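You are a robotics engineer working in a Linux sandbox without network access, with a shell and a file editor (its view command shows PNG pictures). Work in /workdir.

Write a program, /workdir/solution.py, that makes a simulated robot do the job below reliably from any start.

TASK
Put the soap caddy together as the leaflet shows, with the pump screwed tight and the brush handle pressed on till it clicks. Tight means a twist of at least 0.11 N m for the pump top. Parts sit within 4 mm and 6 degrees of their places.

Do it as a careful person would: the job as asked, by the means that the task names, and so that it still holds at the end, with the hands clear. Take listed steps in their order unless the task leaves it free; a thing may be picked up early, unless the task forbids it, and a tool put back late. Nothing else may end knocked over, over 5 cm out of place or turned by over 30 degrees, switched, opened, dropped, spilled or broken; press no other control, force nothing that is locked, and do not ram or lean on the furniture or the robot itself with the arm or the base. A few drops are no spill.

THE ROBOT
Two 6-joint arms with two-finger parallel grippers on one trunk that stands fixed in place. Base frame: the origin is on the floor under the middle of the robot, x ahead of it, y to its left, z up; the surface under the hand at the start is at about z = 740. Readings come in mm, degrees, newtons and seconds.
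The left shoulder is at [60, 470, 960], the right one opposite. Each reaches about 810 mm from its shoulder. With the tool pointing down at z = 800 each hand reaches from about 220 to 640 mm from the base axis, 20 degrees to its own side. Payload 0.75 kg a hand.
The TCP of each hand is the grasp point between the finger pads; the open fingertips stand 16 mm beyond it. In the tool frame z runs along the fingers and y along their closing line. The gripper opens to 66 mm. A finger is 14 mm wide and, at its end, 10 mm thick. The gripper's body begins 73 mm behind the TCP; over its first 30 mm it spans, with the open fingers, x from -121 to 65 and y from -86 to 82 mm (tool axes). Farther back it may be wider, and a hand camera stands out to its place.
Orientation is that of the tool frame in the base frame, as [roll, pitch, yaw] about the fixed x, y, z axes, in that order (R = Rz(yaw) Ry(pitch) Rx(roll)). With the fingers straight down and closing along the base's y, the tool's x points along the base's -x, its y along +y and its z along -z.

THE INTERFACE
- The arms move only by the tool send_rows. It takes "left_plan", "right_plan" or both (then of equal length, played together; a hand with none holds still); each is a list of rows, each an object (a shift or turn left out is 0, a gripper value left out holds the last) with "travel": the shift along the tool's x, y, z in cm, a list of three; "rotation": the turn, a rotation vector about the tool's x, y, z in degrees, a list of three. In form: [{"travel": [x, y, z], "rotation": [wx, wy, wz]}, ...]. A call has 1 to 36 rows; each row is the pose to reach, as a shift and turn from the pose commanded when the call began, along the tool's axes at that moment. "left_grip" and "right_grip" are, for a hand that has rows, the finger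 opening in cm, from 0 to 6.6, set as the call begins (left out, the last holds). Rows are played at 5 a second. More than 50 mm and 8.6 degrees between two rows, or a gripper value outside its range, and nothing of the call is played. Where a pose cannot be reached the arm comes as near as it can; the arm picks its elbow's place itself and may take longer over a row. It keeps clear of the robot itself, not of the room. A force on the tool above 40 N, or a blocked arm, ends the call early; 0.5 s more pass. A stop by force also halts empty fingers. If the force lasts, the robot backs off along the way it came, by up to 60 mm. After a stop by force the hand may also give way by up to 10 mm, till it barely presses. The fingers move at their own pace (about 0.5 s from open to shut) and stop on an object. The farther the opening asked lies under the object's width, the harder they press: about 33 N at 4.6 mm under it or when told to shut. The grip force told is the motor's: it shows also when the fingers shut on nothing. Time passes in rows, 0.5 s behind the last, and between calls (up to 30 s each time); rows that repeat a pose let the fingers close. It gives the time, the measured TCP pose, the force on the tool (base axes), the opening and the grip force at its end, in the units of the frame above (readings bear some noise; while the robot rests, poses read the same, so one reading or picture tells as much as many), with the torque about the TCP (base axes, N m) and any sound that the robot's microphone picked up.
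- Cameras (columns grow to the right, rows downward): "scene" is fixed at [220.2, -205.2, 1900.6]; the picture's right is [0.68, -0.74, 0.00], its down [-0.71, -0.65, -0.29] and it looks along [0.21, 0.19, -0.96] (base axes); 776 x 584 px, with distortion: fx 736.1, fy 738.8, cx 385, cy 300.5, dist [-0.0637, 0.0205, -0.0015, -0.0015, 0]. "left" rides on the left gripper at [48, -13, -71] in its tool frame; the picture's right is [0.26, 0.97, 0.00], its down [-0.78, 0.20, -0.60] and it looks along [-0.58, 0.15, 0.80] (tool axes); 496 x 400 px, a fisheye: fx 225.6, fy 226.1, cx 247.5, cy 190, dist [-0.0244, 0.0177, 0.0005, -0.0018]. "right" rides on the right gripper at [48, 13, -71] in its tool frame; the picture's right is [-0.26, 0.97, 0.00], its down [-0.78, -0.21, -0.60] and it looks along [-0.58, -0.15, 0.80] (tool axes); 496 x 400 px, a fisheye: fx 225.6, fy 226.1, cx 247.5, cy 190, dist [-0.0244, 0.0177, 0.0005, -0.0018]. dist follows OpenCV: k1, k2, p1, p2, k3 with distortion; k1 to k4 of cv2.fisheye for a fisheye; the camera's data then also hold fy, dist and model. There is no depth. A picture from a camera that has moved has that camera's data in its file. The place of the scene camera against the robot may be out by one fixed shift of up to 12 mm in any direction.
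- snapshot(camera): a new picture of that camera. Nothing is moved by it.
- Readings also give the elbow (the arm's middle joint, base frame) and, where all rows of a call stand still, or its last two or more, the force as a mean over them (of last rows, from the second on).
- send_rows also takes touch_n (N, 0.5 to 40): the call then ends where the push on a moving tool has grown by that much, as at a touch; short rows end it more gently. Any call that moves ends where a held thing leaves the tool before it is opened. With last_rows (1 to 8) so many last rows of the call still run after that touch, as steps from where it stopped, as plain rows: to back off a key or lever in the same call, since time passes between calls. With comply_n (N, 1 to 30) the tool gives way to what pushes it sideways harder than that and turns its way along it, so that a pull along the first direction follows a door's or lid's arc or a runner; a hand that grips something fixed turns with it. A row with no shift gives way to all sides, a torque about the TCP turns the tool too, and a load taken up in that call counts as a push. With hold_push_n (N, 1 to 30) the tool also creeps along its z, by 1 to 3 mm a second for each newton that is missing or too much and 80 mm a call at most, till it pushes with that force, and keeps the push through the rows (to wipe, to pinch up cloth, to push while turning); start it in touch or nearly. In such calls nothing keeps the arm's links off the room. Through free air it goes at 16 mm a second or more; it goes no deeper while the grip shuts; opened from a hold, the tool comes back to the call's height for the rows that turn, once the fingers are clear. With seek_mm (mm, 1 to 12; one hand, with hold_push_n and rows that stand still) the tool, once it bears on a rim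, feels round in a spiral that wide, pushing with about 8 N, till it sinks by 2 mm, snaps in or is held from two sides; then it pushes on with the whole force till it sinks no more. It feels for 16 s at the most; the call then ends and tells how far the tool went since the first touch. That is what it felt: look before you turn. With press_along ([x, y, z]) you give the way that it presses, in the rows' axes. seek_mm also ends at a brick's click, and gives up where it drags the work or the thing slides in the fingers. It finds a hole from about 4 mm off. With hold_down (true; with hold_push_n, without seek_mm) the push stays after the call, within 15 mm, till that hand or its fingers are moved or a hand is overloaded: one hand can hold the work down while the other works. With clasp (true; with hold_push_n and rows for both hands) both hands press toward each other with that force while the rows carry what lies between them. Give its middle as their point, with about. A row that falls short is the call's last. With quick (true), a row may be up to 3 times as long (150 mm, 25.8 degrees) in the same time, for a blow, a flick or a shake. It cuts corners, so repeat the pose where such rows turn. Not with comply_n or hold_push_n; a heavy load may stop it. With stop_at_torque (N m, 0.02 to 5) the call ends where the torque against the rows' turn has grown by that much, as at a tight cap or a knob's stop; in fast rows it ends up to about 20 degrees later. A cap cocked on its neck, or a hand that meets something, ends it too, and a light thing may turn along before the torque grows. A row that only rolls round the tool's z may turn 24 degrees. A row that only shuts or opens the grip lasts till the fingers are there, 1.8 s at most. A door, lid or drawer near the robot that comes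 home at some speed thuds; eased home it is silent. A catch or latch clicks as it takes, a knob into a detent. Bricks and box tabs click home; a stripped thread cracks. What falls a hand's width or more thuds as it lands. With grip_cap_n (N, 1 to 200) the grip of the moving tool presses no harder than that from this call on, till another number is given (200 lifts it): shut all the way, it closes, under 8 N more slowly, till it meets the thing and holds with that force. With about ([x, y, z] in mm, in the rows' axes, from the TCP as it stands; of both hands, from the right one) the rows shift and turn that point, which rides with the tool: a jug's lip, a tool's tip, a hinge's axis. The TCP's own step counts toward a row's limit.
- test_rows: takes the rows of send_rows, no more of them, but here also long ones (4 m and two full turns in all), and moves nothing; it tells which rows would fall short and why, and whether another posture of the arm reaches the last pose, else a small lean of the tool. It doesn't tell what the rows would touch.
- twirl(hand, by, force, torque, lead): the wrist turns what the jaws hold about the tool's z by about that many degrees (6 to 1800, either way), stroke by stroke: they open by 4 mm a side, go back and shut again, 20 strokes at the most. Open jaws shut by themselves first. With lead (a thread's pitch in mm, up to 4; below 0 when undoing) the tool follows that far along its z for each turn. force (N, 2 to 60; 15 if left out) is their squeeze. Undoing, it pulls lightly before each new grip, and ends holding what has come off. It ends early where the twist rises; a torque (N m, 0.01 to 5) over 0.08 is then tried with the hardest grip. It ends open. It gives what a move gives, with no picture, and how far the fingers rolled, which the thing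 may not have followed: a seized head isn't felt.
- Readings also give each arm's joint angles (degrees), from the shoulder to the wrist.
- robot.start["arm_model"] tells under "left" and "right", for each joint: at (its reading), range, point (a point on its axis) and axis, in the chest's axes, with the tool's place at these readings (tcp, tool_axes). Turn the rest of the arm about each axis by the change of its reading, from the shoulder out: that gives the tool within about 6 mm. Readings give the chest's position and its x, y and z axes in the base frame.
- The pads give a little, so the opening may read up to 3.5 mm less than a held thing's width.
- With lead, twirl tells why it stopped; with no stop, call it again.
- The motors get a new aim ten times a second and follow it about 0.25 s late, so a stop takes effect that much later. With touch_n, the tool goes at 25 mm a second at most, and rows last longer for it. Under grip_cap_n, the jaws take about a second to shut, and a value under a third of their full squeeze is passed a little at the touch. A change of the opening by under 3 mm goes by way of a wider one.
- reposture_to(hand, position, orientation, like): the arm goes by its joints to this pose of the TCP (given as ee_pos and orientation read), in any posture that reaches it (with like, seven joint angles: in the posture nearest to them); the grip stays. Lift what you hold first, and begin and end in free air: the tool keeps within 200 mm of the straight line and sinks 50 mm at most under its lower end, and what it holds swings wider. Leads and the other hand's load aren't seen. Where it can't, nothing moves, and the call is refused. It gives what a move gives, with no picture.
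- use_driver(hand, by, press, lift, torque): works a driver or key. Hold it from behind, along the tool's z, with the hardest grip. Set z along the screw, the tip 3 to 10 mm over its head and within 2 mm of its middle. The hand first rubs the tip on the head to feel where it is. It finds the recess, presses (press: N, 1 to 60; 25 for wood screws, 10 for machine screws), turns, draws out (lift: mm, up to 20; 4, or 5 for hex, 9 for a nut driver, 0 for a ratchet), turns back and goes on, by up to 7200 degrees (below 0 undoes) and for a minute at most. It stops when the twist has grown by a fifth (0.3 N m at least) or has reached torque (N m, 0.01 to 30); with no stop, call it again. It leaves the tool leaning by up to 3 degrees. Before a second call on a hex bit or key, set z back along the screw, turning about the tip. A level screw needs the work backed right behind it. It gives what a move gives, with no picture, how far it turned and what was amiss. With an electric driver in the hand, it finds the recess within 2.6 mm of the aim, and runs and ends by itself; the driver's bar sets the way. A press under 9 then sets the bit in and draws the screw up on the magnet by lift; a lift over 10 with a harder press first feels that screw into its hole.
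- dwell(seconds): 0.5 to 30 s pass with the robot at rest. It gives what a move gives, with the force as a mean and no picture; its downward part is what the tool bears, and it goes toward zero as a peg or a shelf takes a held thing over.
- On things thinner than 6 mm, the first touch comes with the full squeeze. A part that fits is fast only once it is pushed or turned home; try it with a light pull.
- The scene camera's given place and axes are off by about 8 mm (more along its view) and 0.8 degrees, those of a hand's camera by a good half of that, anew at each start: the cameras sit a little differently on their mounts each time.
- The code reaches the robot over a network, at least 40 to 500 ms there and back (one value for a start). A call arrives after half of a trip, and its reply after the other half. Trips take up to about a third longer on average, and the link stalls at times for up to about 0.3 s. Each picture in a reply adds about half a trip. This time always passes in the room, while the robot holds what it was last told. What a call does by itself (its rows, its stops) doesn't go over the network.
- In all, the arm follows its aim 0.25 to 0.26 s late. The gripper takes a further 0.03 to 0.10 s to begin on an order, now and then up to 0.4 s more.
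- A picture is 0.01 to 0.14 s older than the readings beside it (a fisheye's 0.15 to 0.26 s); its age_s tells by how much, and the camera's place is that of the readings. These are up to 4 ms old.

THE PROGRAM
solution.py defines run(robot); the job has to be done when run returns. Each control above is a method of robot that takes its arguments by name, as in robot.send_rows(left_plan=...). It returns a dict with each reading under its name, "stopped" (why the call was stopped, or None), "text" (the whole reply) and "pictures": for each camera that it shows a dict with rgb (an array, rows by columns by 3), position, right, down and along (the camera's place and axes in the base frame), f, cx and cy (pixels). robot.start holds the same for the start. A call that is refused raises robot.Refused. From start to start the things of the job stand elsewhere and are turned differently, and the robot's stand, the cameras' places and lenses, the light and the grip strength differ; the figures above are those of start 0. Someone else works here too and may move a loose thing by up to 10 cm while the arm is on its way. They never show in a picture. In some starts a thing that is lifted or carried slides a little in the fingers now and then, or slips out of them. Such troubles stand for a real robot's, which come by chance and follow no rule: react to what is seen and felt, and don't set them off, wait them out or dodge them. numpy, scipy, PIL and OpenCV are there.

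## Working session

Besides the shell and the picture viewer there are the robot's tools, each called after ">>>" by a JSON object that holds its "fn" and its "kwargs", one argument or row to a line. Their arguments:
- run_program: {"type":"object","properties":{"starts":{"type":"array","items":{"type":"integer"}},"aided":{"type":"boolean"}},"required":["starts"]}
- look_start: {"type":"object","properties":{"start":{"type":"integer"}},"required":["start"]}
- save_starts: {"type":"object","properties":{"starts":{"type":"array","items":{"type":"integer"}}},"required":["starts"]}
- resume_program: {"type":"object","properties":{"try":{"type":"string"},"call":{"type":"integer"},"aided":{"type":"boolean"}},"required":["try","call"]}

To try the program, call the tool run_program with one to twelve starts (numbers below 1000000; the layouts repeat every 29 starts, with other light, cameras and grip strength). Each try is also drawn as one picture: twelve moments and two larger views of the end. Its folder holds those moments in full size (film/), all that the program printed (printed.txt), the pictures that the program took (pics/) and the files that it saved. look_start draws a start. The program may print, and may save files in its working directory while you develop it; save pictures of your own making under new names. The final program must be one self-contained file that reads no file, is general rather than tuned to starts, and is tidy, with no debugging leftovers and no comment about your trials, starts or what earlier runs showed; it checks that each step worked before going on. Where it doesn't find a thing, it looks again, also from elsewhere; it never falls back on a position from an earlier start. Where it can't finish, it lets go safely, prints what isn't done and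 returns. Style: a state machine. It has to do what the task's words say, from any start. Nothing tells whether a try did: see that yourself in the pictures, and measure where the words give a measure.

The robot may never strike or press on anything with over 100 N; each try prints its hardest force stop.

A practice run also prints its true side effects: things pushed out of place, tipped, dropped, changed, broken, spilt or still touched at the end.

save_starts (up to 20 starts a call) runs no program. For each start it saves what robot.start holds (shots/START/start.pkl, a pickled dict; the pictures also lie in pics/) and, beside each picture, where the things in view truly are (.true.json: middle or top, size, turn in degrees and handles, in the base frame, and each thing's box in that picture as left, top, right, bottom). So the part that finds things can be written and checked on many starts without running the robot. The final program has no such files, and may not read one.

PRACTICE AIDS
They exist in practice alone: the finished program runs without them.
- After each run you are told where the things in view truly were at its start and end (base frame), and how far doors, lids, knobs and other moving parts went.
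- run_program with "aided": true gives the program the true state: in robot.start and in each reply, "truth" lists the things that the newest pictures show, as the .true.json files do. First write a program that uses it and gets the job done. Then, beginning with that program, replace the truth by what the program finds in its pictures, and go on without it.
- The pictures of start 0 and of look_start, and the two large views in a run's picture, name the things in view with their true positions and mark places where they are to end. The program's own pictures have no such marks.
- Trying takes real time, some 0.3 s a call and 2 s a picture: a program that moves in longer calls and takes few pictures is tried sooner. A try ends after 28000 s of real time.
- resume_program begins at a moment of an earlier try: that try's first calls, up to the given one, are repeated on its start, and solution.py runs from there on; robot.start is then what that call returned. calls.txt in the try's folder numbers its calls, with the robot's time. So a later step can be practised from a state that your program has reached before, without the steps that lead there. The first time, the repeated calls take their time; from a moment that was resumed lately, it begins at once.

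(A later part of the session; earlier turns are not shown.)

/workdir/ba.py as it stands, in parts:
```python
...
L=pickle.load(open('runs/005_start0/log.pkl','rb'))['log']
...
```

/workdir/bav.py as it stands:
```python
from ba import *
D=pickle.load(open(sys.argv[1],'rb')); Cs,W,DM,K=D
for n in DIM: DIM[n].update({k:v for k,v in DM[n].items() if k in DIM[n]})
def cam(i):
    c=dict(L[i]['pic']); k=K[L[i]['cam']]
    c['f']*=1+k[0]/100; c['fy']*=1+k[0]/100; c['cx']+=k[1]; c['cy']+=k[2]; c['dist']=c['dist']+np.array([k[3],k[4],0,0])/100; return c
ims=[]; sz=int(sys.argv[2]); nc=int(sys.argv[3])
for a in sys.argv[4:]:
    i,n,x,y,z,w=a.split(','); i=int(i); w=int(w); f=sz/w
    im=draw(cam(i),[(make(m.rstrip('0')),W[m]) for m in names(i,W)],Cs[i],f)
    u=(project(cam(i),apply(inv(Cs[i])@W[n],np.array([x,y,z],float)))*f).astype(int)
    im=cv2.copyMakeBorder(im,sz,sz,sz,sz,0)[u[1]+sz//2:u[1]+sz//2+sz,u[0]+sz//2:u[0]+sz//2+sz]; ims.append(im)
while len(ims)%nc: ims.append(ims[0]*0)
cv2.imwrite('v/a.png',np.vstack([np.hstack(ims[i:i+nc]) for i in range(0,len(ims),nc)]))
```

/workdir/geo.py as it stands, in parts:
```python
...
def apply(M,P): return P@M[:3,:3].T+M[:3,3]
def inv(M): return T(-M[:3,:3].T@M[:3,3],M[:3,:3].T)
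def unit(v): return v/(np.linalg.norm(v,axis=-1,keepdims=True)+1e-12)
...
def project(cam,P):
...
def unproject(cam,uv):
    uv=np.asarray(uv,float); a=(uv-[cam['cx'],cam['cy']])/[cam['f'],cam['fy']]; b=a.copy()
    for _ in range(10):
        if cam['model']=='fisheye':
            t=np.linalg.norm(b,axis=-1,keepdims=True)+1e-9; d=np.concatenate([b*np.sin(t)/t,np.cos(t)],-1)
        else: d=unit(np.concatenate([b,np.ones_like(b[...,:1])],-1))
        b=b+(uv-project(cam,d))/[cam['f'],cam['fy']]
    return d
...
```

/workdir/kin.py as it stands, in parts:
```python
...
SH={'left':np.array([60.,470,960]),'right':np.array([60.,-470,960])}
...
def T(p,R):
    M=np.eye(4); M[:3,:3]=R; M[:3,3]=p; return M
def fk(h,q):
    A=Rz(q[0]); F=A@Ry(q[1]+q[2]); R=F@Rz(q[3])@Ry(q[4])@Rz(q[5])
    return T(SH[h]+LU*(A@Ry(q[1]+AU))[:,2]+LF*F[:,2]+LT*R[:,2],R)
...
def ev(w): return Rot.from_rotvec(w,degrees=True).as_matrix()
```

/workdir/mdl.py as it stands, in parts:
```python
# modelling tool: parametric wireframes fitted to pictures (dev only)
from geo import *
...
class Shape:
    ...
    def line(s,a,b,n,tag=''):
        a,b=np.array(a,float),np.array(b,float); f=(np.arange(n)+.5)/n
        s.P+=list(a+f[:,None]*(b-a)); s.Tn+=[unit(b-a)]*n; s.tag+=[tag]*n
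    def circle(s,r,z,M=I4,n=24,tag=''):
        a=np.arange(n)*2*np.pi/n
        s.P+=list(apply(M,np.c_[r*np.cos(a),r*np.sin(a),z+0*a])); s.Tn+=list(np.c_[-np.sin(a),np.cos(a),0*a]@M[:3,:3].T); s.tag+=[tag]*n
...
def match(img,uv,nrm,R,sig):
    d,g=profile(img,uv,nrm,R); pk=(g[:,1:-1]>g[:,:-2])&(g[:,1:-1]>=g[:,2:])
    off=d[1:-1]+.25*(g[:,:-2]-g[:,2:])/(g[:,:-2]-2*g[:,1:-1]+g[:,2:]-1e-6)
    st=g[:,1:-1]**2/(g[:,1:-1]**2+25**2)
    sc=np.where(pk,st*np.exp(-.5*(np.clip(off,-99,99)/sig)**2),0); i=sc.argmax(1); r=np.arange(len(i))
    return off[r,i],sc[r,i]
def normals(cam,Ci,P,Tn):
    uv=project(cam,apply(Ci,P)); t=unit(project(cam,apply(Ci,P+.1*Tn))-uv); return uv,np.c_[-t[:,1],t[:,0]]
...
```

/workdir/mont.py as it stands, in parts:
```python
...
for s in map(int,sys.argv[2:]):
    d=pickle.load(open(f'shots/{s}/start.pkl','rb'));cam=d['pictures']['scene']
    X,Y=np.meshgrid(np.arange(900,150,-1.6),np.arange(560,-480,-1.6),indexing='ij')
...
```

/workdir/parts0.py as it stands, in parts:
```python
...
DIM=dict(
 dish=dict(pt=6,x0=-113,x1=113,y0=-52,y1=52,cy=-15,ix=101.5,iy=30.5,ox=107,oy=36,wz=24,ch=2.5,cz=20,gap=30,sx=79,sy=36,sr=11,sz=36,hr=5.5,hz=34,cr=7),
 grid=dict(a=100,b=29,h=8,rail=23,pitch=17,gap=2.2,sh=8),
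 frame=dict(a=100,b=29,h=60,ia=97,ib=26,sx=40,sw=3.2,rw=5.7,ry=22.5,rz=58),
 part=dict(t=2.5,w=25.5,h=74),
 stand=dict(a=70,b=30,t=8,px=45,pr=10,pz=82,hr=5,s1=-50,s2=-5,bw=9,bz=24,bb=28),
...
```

View /workdir/v/a.png

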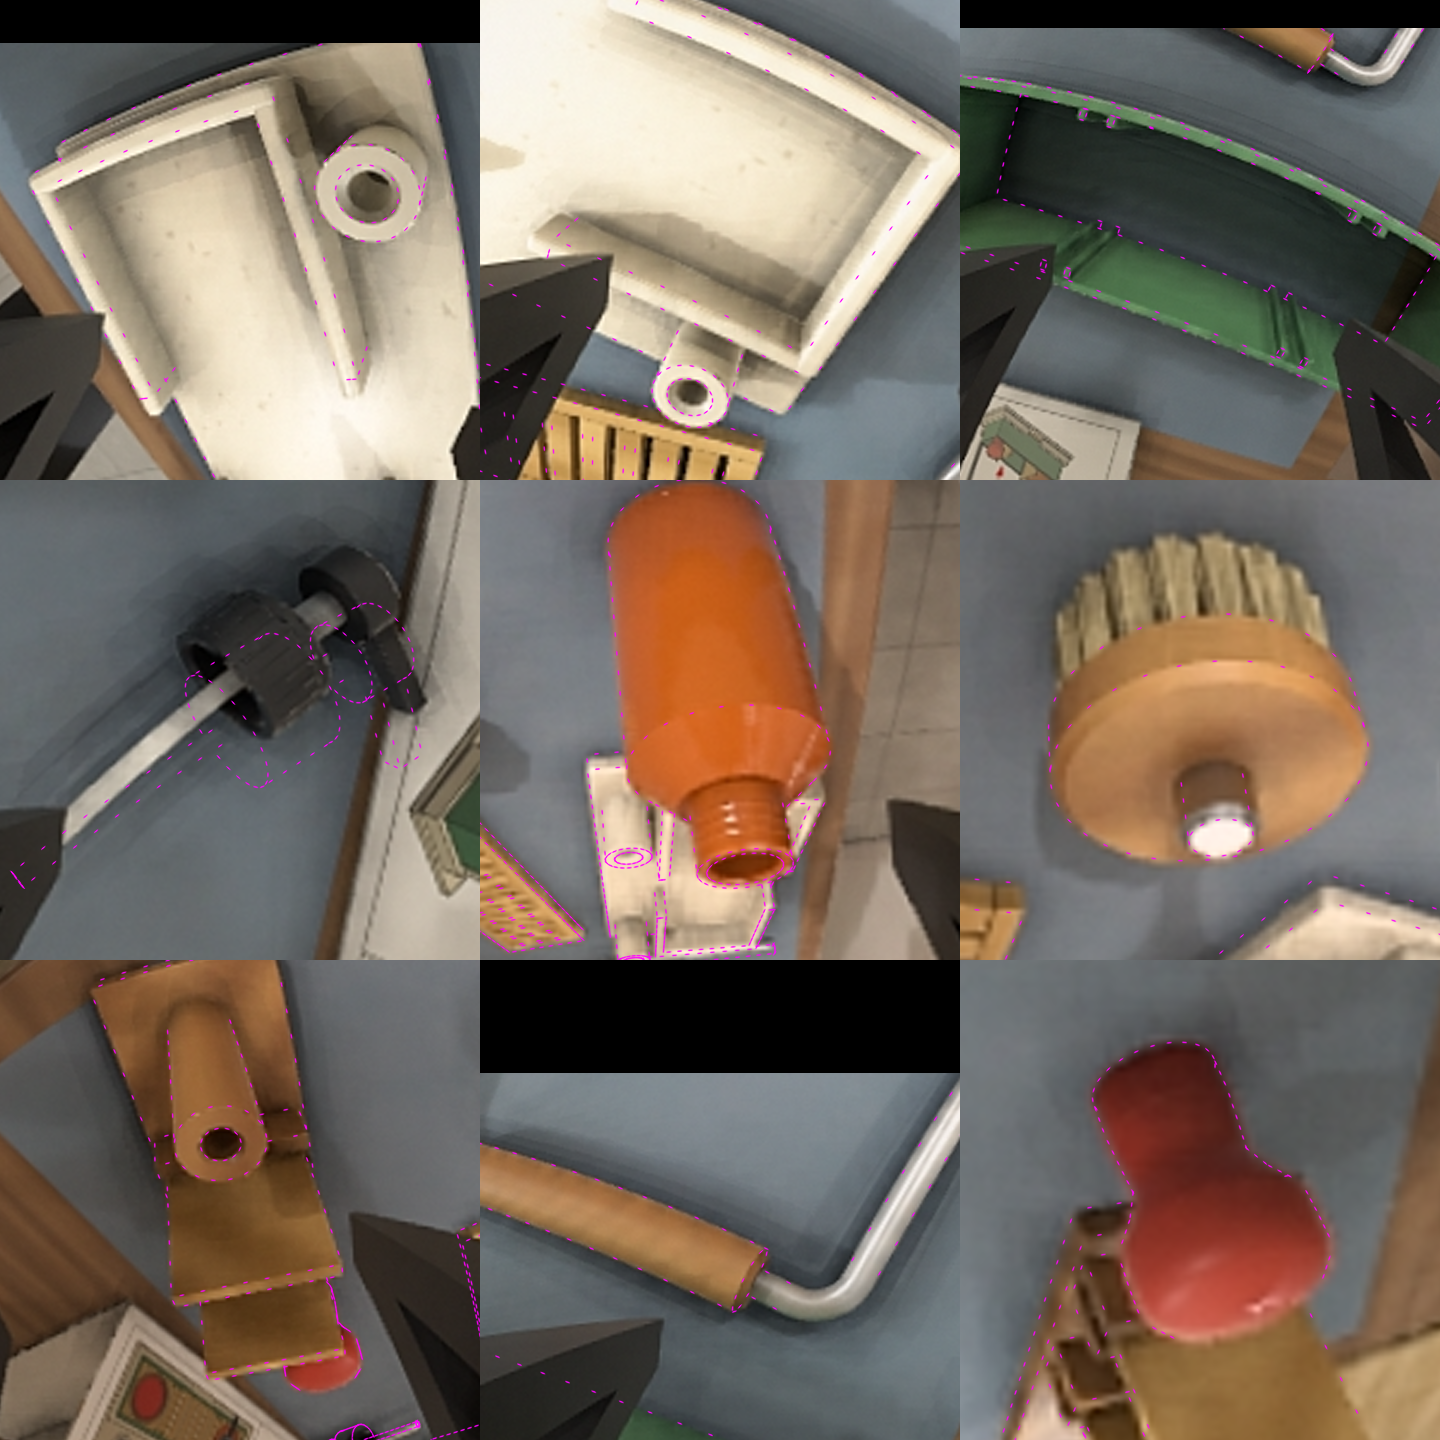

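```bash
cd /workdir && cat > t.py <<'E'
from ba import *
Cs,W,DM,K=pickle.load(open('ba2.pkl','rb'))
def tri(obs):
    A=np.zeros((3,3));b=np.zeros(3)
    for i,uv in obs:
        d=Cs[i][:3,:3]@unproject(L[i]['pic'],uv); Q=np.eye(3)-np.outer(d,d); A+=Q; b+=Q@Cs[i][:3,3]
    return np.linalg.solve(A,b)
tip=tri([(21,(48,88)),(7,(452,128)),(8,(247,270))]); col=tri([(26,(239,64)),(20,(65,46))]); hd=tri([(26,(270,41)),(20,(64,77))]); noz=tri([(26,(291,79)),(20,(41,80))])
print(tip,col,hd,noz,np.linalg.norm(col-tip),np.linalg.norm(hd-tip))
z=unit(hd-tip); y=-(noz-hd); y=unit(y-z*(y@z)); W['pump']=T(tip,np.c_[np.cross(y,z),y,z]); print(W['pump'])
DM['pump']=DIM['pump']; DM['pump'].update(tr=2.5,c0=np.linalg.norm(col-tip)-9,c1=np.linalg.norm(col-tip)+9,h0=91,hr=11,sr=4.5)
DM['dish'].update(gap=24.5,cz=23,ix=101.5,iy=30.3,ch=2)
pickle.dump((Cs,W,DM,K),open('ba3.pkl','wb'))
E
python3 t.py; python3 ba3.py ba3.pkl ba4.pkl "" | tail -22 | grep -E "dish|pump|frame|handle" && python3 bav.py ba4.pkl 480 3 26,pump,0,0,70,110 27,pump,0,0,70,110 28,pump,0,0,60,130 13,dish,-60,20,20,110 11,dish,-40,20,20,110 49,dish,-30,-20,20,150
```

```text
[578.43  79.91 766.91] [631.63 118.2  754.33] [656.2  135.45 748.74] [676.92 108.76 755.1 ] 66.74211056475876 97.27809733064183
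[[ -0.04  -0.6    0.8  578.43]
 [ -0.26   0.78   0.57  79.91]
 [ -0.96  -0.19  -0.19 766.91]
 [  0.     0.     0.     1.  ]]
dish pt=8.1 x0=-113.0 x1=113.0 y0=-52.0 y1=52.0 cy=-13.9 ix=101.2 iy=30.2 ox=108.2 oy=35.5 wz=26.9 ch=2.0? cz=26.7 gap=23.3 sx=80.2 sy=37.2 sr=10.4 sz=36.0 hr=5.5? hz=34.0? cr=6.2
frame a=100.0 b=28.9 h=60.0 ia=97.6 ib=26.2 sx=41.1 sw=3.3 rw=5.7 ry=22.8 rz=59.1
handle r0=13.5 r1=13.6 r2=12.9 r3=12.1 r4=15.3 r5=19.4 r6=19.7 r7=19.9 r8=15.8 r9=9.2?
pump tr=2.5 cr=14.7 c0=57.4 c1=75.0 sr=4.6 h0=89.9 h1=100.3 hr=10.6 ny=-35.3 nw=3.7 n0=94.1 n1=100.2 z0=0.0 ir=12.0?
dish [365.     6.   740.07] [   0.05    0.06 -100.  ]
frame [551.96 288.86 740.  ] [ -0.02   0.01 -93.89]
frame0 [548.84 247.68 740.01] [  0.    -0.02 -94.53]
handle [609.43 -84.32 740.01] [ 0.   -0.02 -0.01]
pump [578.01  79.6  766.72] [-153.88   79.51 -116.59]
```

View /workdir/v/a.png

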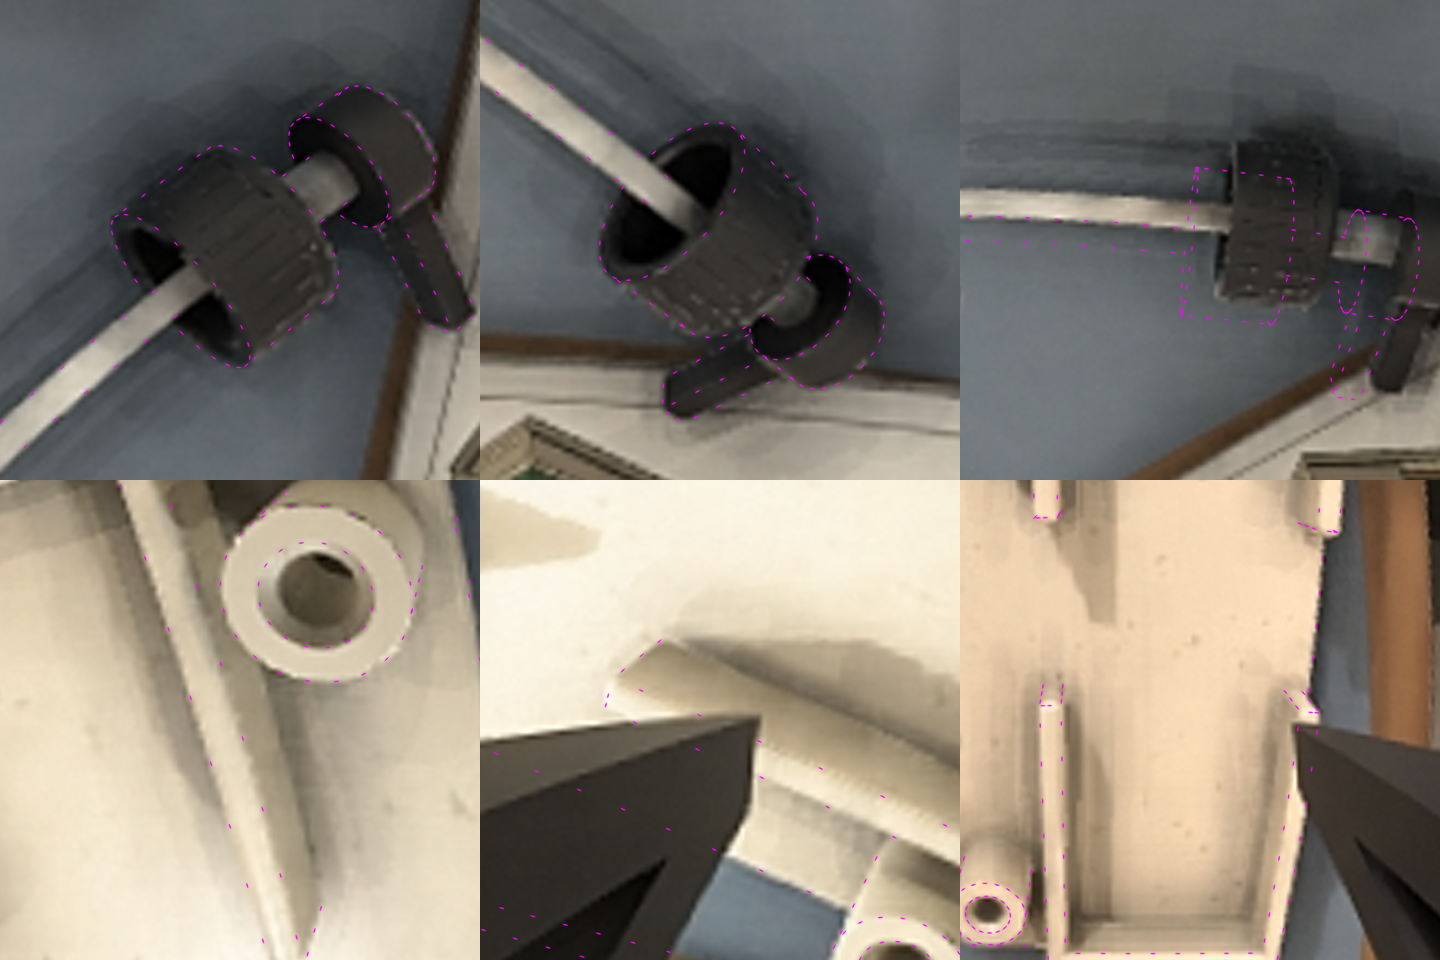

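```bash
cd /workdir
cat > t.py <<'E'
import pickle,cv2,numpy as np
L=pickle.load(open('runs/005_start0/log.pkl','rb'))['log']
ims=[]
for i in (0,3,5,34):
    im=L[i]['pic']['rgb'][...,::-1].astype(np.float32); im=255*np.clip(im/110,0,1)**.8
    im=cv2.resize(im.astype(np.uint8),None,fx=1.75,fy=1.75,interpolation=cv2.INTER_CUBIC)
    for x in range(0,496,50): cv2.putText(im,str(x),(int(x*1.75),12),0,.4,(0,0,255)); cv2.line(im,(int(x*1.75),0),(int(x*1.75),8),(0,0,255))
    for x in range(0,400,50): cv2.putText(im,str(x),(0,int(x*1.75)),0,.4,(0,0,255))
    ims.append(im); print(L[i]['state'][L[i]['cam']+'_gripper_width'])
cv2.imwrite('v/a.png',np.vstack([np.hstack(ims[:2]),np.hstack(ims[2:])]))
print([L[i]['state'][L[i]['cam']+'_gripper_width'] for i in list(range(7))+list(range(29,36))])
E
python3 t.py
```

```text
66.1
19.9
0.0
0.0
[66.1, 49.8, 35.0, 19.9, 6.0, 0.0, 66.2, 65.9, 50.1, 35.0, 19.9, 5.9, 0.0, 66.0]
```

View /workdir/v/a.png

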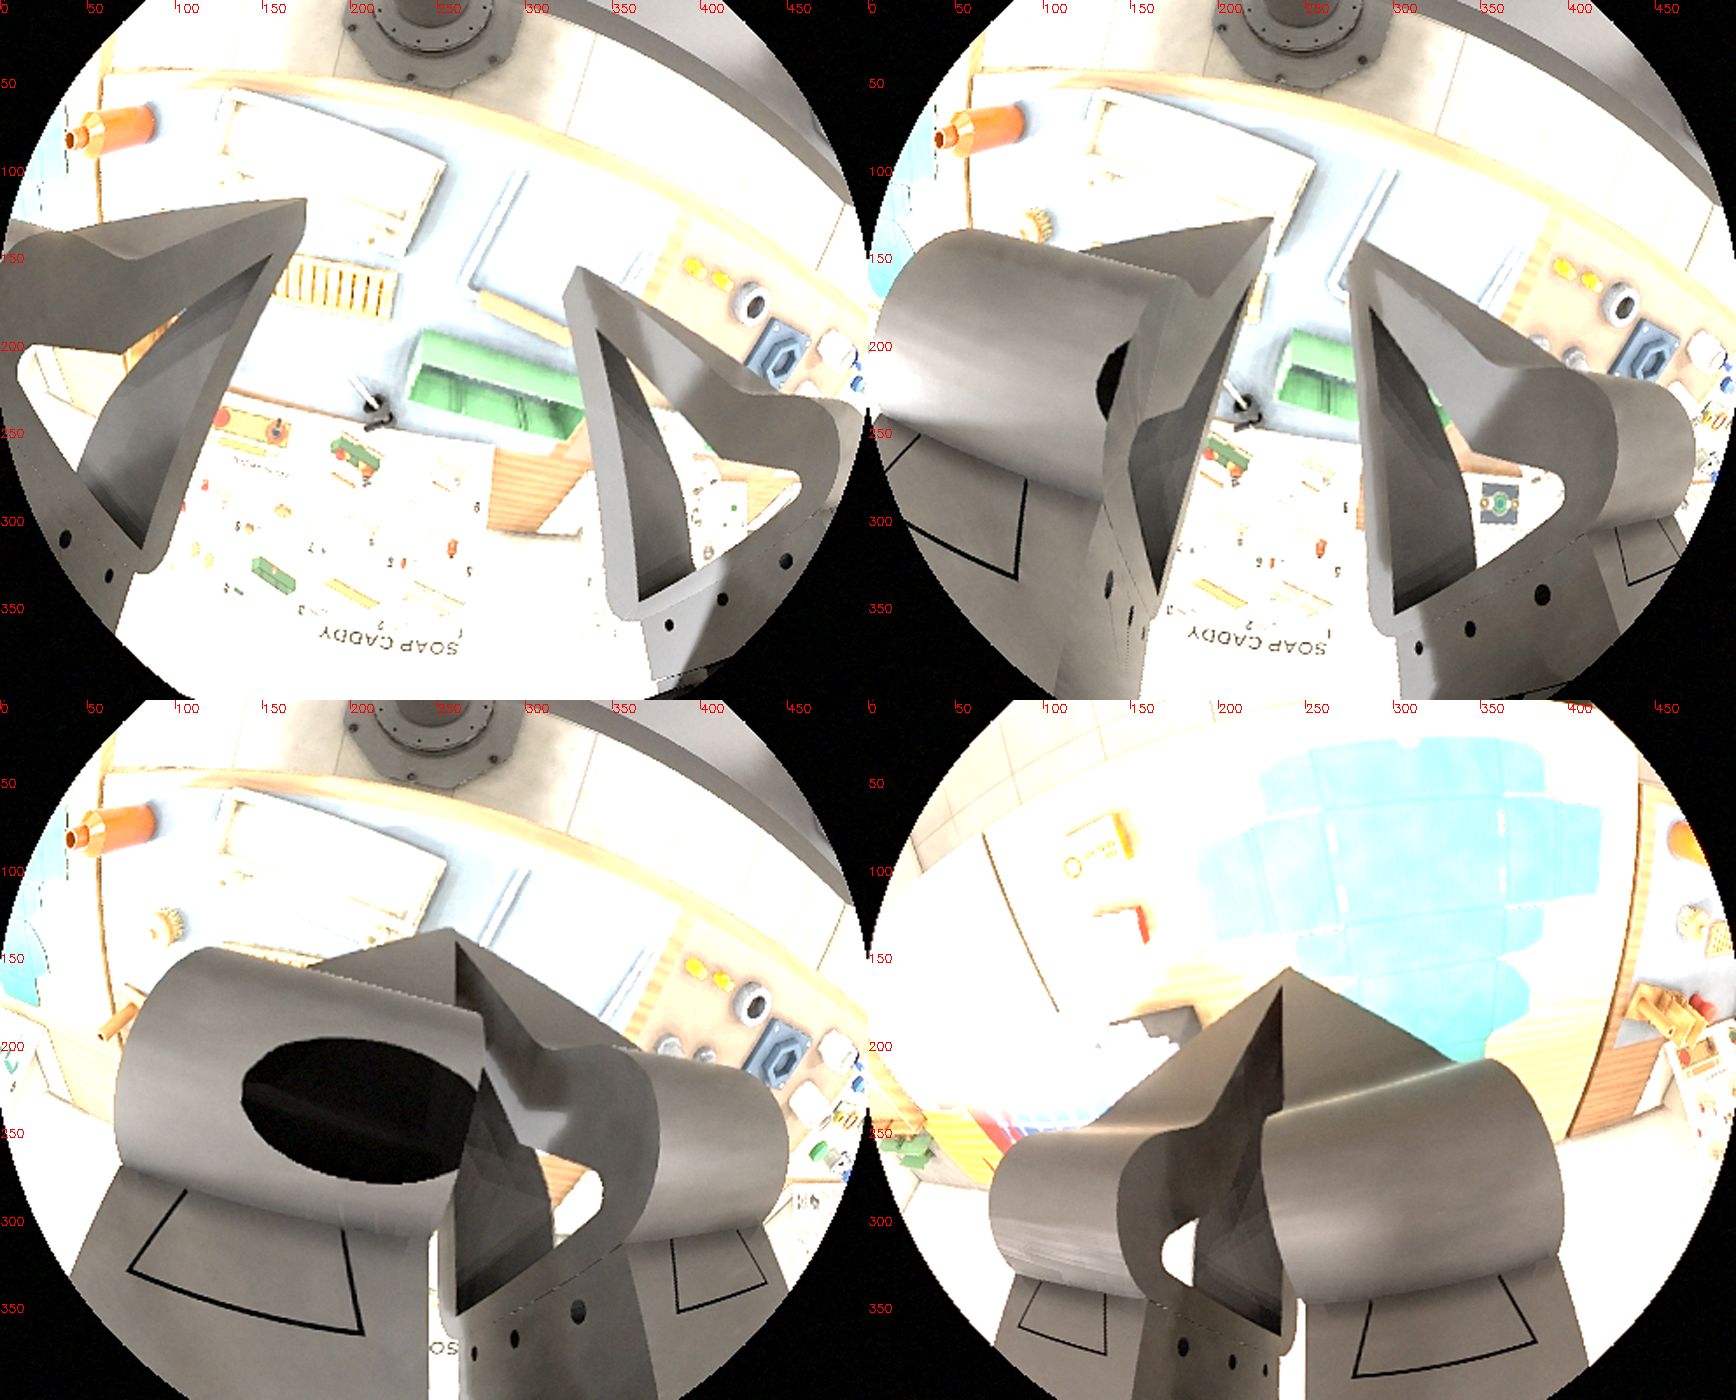

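```bash
cd /workdir && cat > fing.py <<'E'
from mdl import *
import pickle
from scipy.optimize import least_squares
np.set_printoptions(precision=2,suppress=True,linewidth=200)
L=pickle.load(open('runs/005_start0/log.pkl','rb'))['log']
CAM={'left':T([48.2,-12.8,-70.0],ev([-31.2,-23.95,72.45])),'right':T([47.9,12.9,-70.6],ev([-25.7,-33.37,100.8]))}
C=CAM['left']@T([.2,5.2,5],np.eye(3)); print(C[:3,3]); pic=L[0]['pic']
def tri(obs):
    A=np.zeros((3,3));b=np.zeros(3)
    for sg,w,uv in obs:
        d=C[:3,:3]@unproject(pic,np.array(uv)/1.75); o=C[:3,3].copy(); d=d*[1,sg,1]; o=o*[1,sg,1]-[0,w/2,0]; Q=np.eye(3)-np.outer(d,d); A+=Q; b+=Q@o
    return np.linalg.solve(A,b)
print('tip near',tri([(-1,66,(305,198)),(1,66,(577,266)),(-1,20,(405,217)),(1,20,(496,241))]))
print('tip far',tri([(-1,66,(303,233)),(1,66,(562,294)),(-1,20,(402,255)),(1,20,(482,267))]))
print('hole apex',tri([(-1,66,(271,254)),(1,66,(597,331)),(1,20,(503,305))]))
print('hole far',tri([(-1,66,(141,548)),(1,66,(640,602)),(1,20,(527,614)),(-1,20,(290,595))]))
print('base far',tri([(-1,66,(152,570)),(1,66,(625,617)),(1,20,(515,632))]))
print('knee',tri([(-1,66,(127,262)),(1,66,(742,396)),(1,20,(632,366)),(1,0,(545,350))]))
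print('knee outer',tri([(1,20,(680,372)),(1,0,(635,350)),(-1,20,(213,252)),(-1,0,(308,268))]))
print('bulge pad',tri([(1,20,(748,440)),(1,0,(657,430)),(1,66,(838,440))]))
print('bulge outer',tri([(1,20,(826,450)),(1,0,(789,440))]))
print('bulge base outer',tri([(1,20,(795,515)),(1,0,(756,528)),(-1,0,(122,467))]))
print('bulge base pad',tri([(1,20,(722,530)),(1,0,(625,543)),(-1,0,(430,535))]))
E
python3 fing.py; python3 - <<'E'
import pickle,cv2,numpy as np
ims=[]
for s,(x,y) in ((8,(0,0)),(22,(0,0))):
    pass
L=pickle.load(open('/workdir/runs/005_start0/log.pkl','rb'))['log']
a=L[43]['pic']['rgb'][305:385,195:275,::-1]; b=L[40]['pic']['rgb'][250:330,270:350,::-1]
cv2.imwrite('/workdir/v/a.png',cv2.resize(255*np.clip(np.hstack([a,b])/200.,0,1)**.6,None,fx=6,fy=6,interpolation=cv2.INTER_CUBIC))
E
```

```text
[ 41.33 -10.77 -69.09]
tip near [12.   -0.65  9.95]
tip far [ 4.77 -1.89  8.17]
hole apex [ 6.87  0.15 -8.27]
hole far [-11.34   5.3  -57.31]
base far [-14.35   4.16 -59.21]
knee [ 21.7    5.26 -40.8 ]
knee outer [ 21.64  18.23 -36.85]
bulge pad [ 28.47   6.92 -55.95]
bulge outer [ 29.11  22.54 -57.08]
bulge base outer [ 21.85  23.59 -60.59]
bulge base pad [ 23.34   6.15 -61.03][ WARN:0@0.080] global loadsave.cpp:1063 imwrite_ Unsupported depth image for selected encoder is fallbacked to CV_8U.
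```

View /workdir/v/a.png

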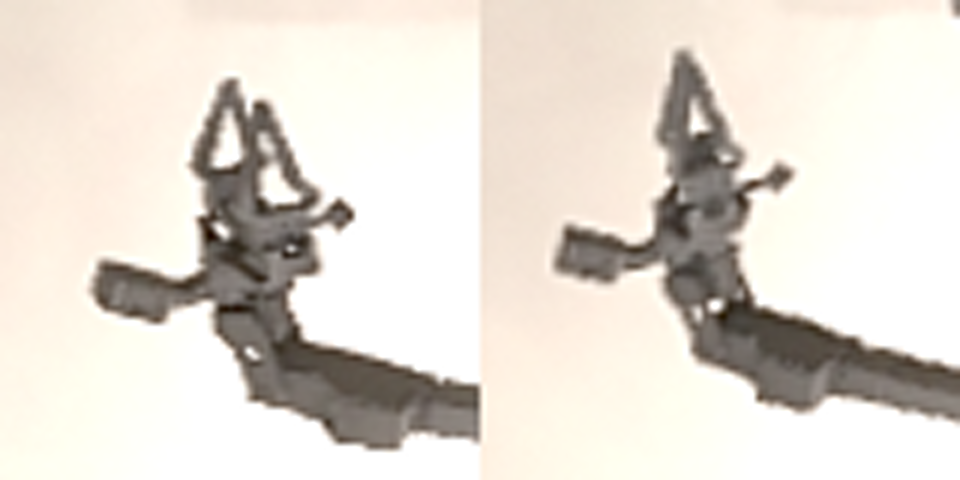

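```bash
cd /workdir && cat > fing.py <<'E'
from mdl import *
import pickle
from scipy.optimize import least_squares
from scipy.sparse import lil_matrix
np.set_printoptions(precision=2,suppress=True,linewidth=200)
L=pickle.load(open('runs/005_start0/log.pkl','rb'))['log']
CAM={'left':T([48.2,-12.8,-70.0],ev([-31.2,-23.95,72.45])),'right':T([47.9,12.9,-70.6],ev([-25.7,-33.37,100.8]))}
# points: tip near, tip far, base far, near outer tip, near outer knee
p0=np.array([[12,-.65,9.95],[4.77,-1.89,8.17],[-13.5,4,-56],[12,1,9.95],[21.6,18.2,-36.8]])+[6.9,-2,-1]*np.array([1,0,1])
def edges(p,w):
    P=[];Tn=[];S=[]
    for sg in (-1,1):
        q=(p+[0,w/2,0])*[1,sg,1]
        for a,b,f0,f1,n,s in ((0,1,.25,.75,4,1),(1,2,.04,.85,20,1),(3,4,.04,.5,14,-1)):
            f=np.linspace(f0,f1,n); P+=list(q[a]+f[:,None]*(q[b]-q[a])); Tn+=[unit(q[b]-q[a])*s*sg]*n
    return np.array(P),np.array(Tn)
views=[]
for s in range(40):
    d=pickle.load(open(f'shots/{s}/start.pkl','rb'))
    for h in SH: views.append((s,h,d['pictures'][h],d[h+'_gripper_width']))
for i in (1,2,3,30,31,32): views.append((0,L[i]['cam'],L[i]['pic'],L[i]['state'][L[i]['cam']+'_gripper_width']))
keys=sorted({v[:2] for v in views}); X={k:np.zeros(6) for k in keys}; p=p0.copy()
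cam=lambda k,x:T(CAM[k[1]][:3,3]+x[:3],ev(x[3:])@CAM[k[1]][:3,:3])
G=np.array(list(itertools.product(np.arange(-12,18.1,1.),np.arange(-10,10.1,1.),np.arange(-14,10.1,2.))))
def lum(pic): return cv2.GaussianBlur(np.log(pic['rgb'].max(2).astype(np.float32)+15),(0,0),1)
def coarse():
  for s,h,pic,w in views[:80]:
    P,Tn=edges(p,w); Ci=inv(CAM[h]); uv,n=normals(pic,Ci,P,Tn); g=lum(pic)
    U=project(pic,apply(Ci,P[None]-G[:,None])).astype(np.float32); n=n.astype(np.float32)
    a=cv2.remap(g,*np.moveaxis(U+2*n,-1,0),1); b=cv2.remap(g,*np.moveaxis(U-2*n,-1,0),1)
    sc=np.tanh((a-b)*2*np.sign(SGN)).mean(1); X[s,h]=np.r_[G[sc.argmax()],0,0,0]
SGN=1
P,Tn=edges(p,66); uv,n=normals(views[0][2],inv(CAM['left']),P,Tn); print(uv[[1,10,30,39,48,68]],n[[1,10,30,39,48,68]])
SGN=np.sign(n[10,0]); coarse(); print(np.mean([X[k][:3] for k in keys],0),np.std([X[k][:3] for k in keys],0))
for it in range(4):
    obs=[]
    for s,h,pic,w in views:
        P,Tn=edges(p,w); uv,n=normals(pic,inv(cam((s,h),X[s,h])),P,Tn); off,sc=match(pic['rgb'].astype(np.float32),uv,n,4,2); obs.append((uv+off[:,None]*n,n,sc))
    def res(x):
        pp=x[:15].reshape(5,3); o=[]; xs=x[15:].reshape(-1,6)
        for (s,h,pic,w),(uv,n,sc) in zip(views,obs):
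            o.append(((project(pic,apply(inv(cam((s,h),xs[keys.index((s,h))])),edges(pp,w)[0]))-uv)*n).sum(1)*np.sqrt(sc)/.4)
        return np.r_[np.concatenate(o),((xs/[3,3,3,.3,.3,.3]).ravel()),(x[:15]-p0.ravel())/30]
    m=len(obs[0][0]); A=lil_matrix((m*len(views)+6*len(keys)+15,15+6*len(keys)))
    for j,v in enumerate(views): A[j*m:(j+1)*m,:15]=1; k=keys.index(v[:2]); A[j*m:(j+1)*m,15+6*k:21+6*k]=1
    for j in range(6*len(keys)): A[m*len(views)+j,15+j]=1
    for j in range(15): A[m*len(views)+6*len(keys)+j,j]=1
    x=np.r_[p.ravel(),np.ravel([X[k] for k in keys])]
    from scipy.optimize._numdiff import approx_derivative,group_columns
    for _ in range(3):
        r=res(x); J=approx_derivative(res,x,sparsity=(A,group_columns(A)),abs_step=1e-3,method='2-point').toarray(); w=np.ones(len(r)); w[:m*len(views)]=1/(1+r[:m*len(views)]**2/2)
        x=x-np.linalg.solve(J.T@(J*w[:,None]),J.T@(w*r))
    p=x[:15].reshape(5,3); X=dict(zip(keys,x[15:].reshape(-1,6)))
    print(np.median(np.abs(r[:m*len(views)]))*.4)
print(p)
for h in SH: a=np.array([X[k] for k in keys if k[1]==h]); print(h,a.mean(0),a.std(0),X[0,h])
pickle.dump((p,X),open('fing.pkl','wb'))
E
time python3 fing.py
```

```text
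[[175.95 121.56]
 [153.65 170.32]
 [150.22 114.57]
 [331.49 159.84]
 [338.22 209.49]
 [360.02 166.76]] [[ 1.    0.03]
 [ 0.87  0.49]
 [-0.1  -0.99]
 [-0.89 -0.46]
 [-0.97  0.25]
 [ 0.51 -0.86]]
[ 9.74 -0.53 -5.7 ] [4.04 2.54 5.43]
0.6131082589769626
0.2785202850021138
0.19011880612935955
0.17408881970781423
[[  18.33    0.1    15.25]
 [   1.86   -1.43    9.01]
 [ -46.42   11.58 -131.18]
 [  18.2    22.98  -29.39]
 [  22.56   26.56  -43.71]]
left [-0.81 -0.18 -0.09 -0.02  0.02 -0.24] [4.57 2.56 4.98 0.26 0.22 0.28] [-11.73  -2.52   7.94  -0.54  -0.34  -0.85]
right [ 0.83 -1.26  0.11 -0.13 -0.02  0.09] [3.51 2.41 4.96 0.26 0.18 0.27] [-0.74 -0.34  9.68  0.44 -0.08  0.93]
real	0m27.062s
user	0m27.473s
sys	0m2.290s
```

```bash
cd /workdir && python3 - <<'E'
s=open('fing.py').read()
s=s.replace("+[6.9,-2,-1]*np.array([1,0,1])","+[-2.8,0,4.7]")
s=s.replace("np.arange(-12,18.1,1.),np.arange(-10,10.1,1.),np.arange(-14,10.1,2.)","np.arange(-13,13.1,1.),np.arange(-10,10.1,1.),np.arange(-13,13.1,1.)")
s=s.replace("(x[:15]-p0.ravel())/30]","(x[:15]-p0.ravel())/3]")
s+='''
ims=[]
for s_,h,pic,w in views[:18:2][:4]+views[1:9:2]+views[80:84]:
    P,Tn=edges(p,w); uv,n=normals(pic,inv(cam((s_,h),X[s_,h])),P,Tn); im=pic['rgb'][...,::-1].copy()
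    for u in uv: cv2.circle(im,tuple(np.round(u*16).astype(int)),16,(255,0,255),-1,cv2.LINE_AA,4)
    ims.append(im[80:380,60:430])
cv2.imwrite('v/a.png',np.vstack([np.hstack(ims[i:i+4]) for i in (0,4,8)]))
'''
open('fing.py','w').write(s)
E
time python3 fing.py | tail -12
```

```text
[ 0.11 -0.51 -0.07] [3.88 2.47 5.33]
0.30845357131085915
0.1457198441459119
0.13100634825146903
0.12215193694110167
[[ 12.98  -1.21   9.94]
 [  1.68  -1.32   9.65]
 [-20.38   4.78 -51.73]
 [  9.59   0.66  13.73]
 [ 18.74  18.61 -30.13]]
left [-0.86 -0.45  0.1  -0.17 -0.02 -0.26] [4.41 2.63 5.66 0.28 0.24 0.76] [-11.67  -3.    11.56  -0.6    0.02  -1.25]
right [ 0.86 -2.38  0.09 -0.2   0.02 -0.74] [3.4  2.72 5.39 0.33 0.22 0.75] [-1.51 -0.58  8.36  0.82  0.88  0.23]
real	0m43.848s
user	0m42.554s
sys	0m3.944s
```

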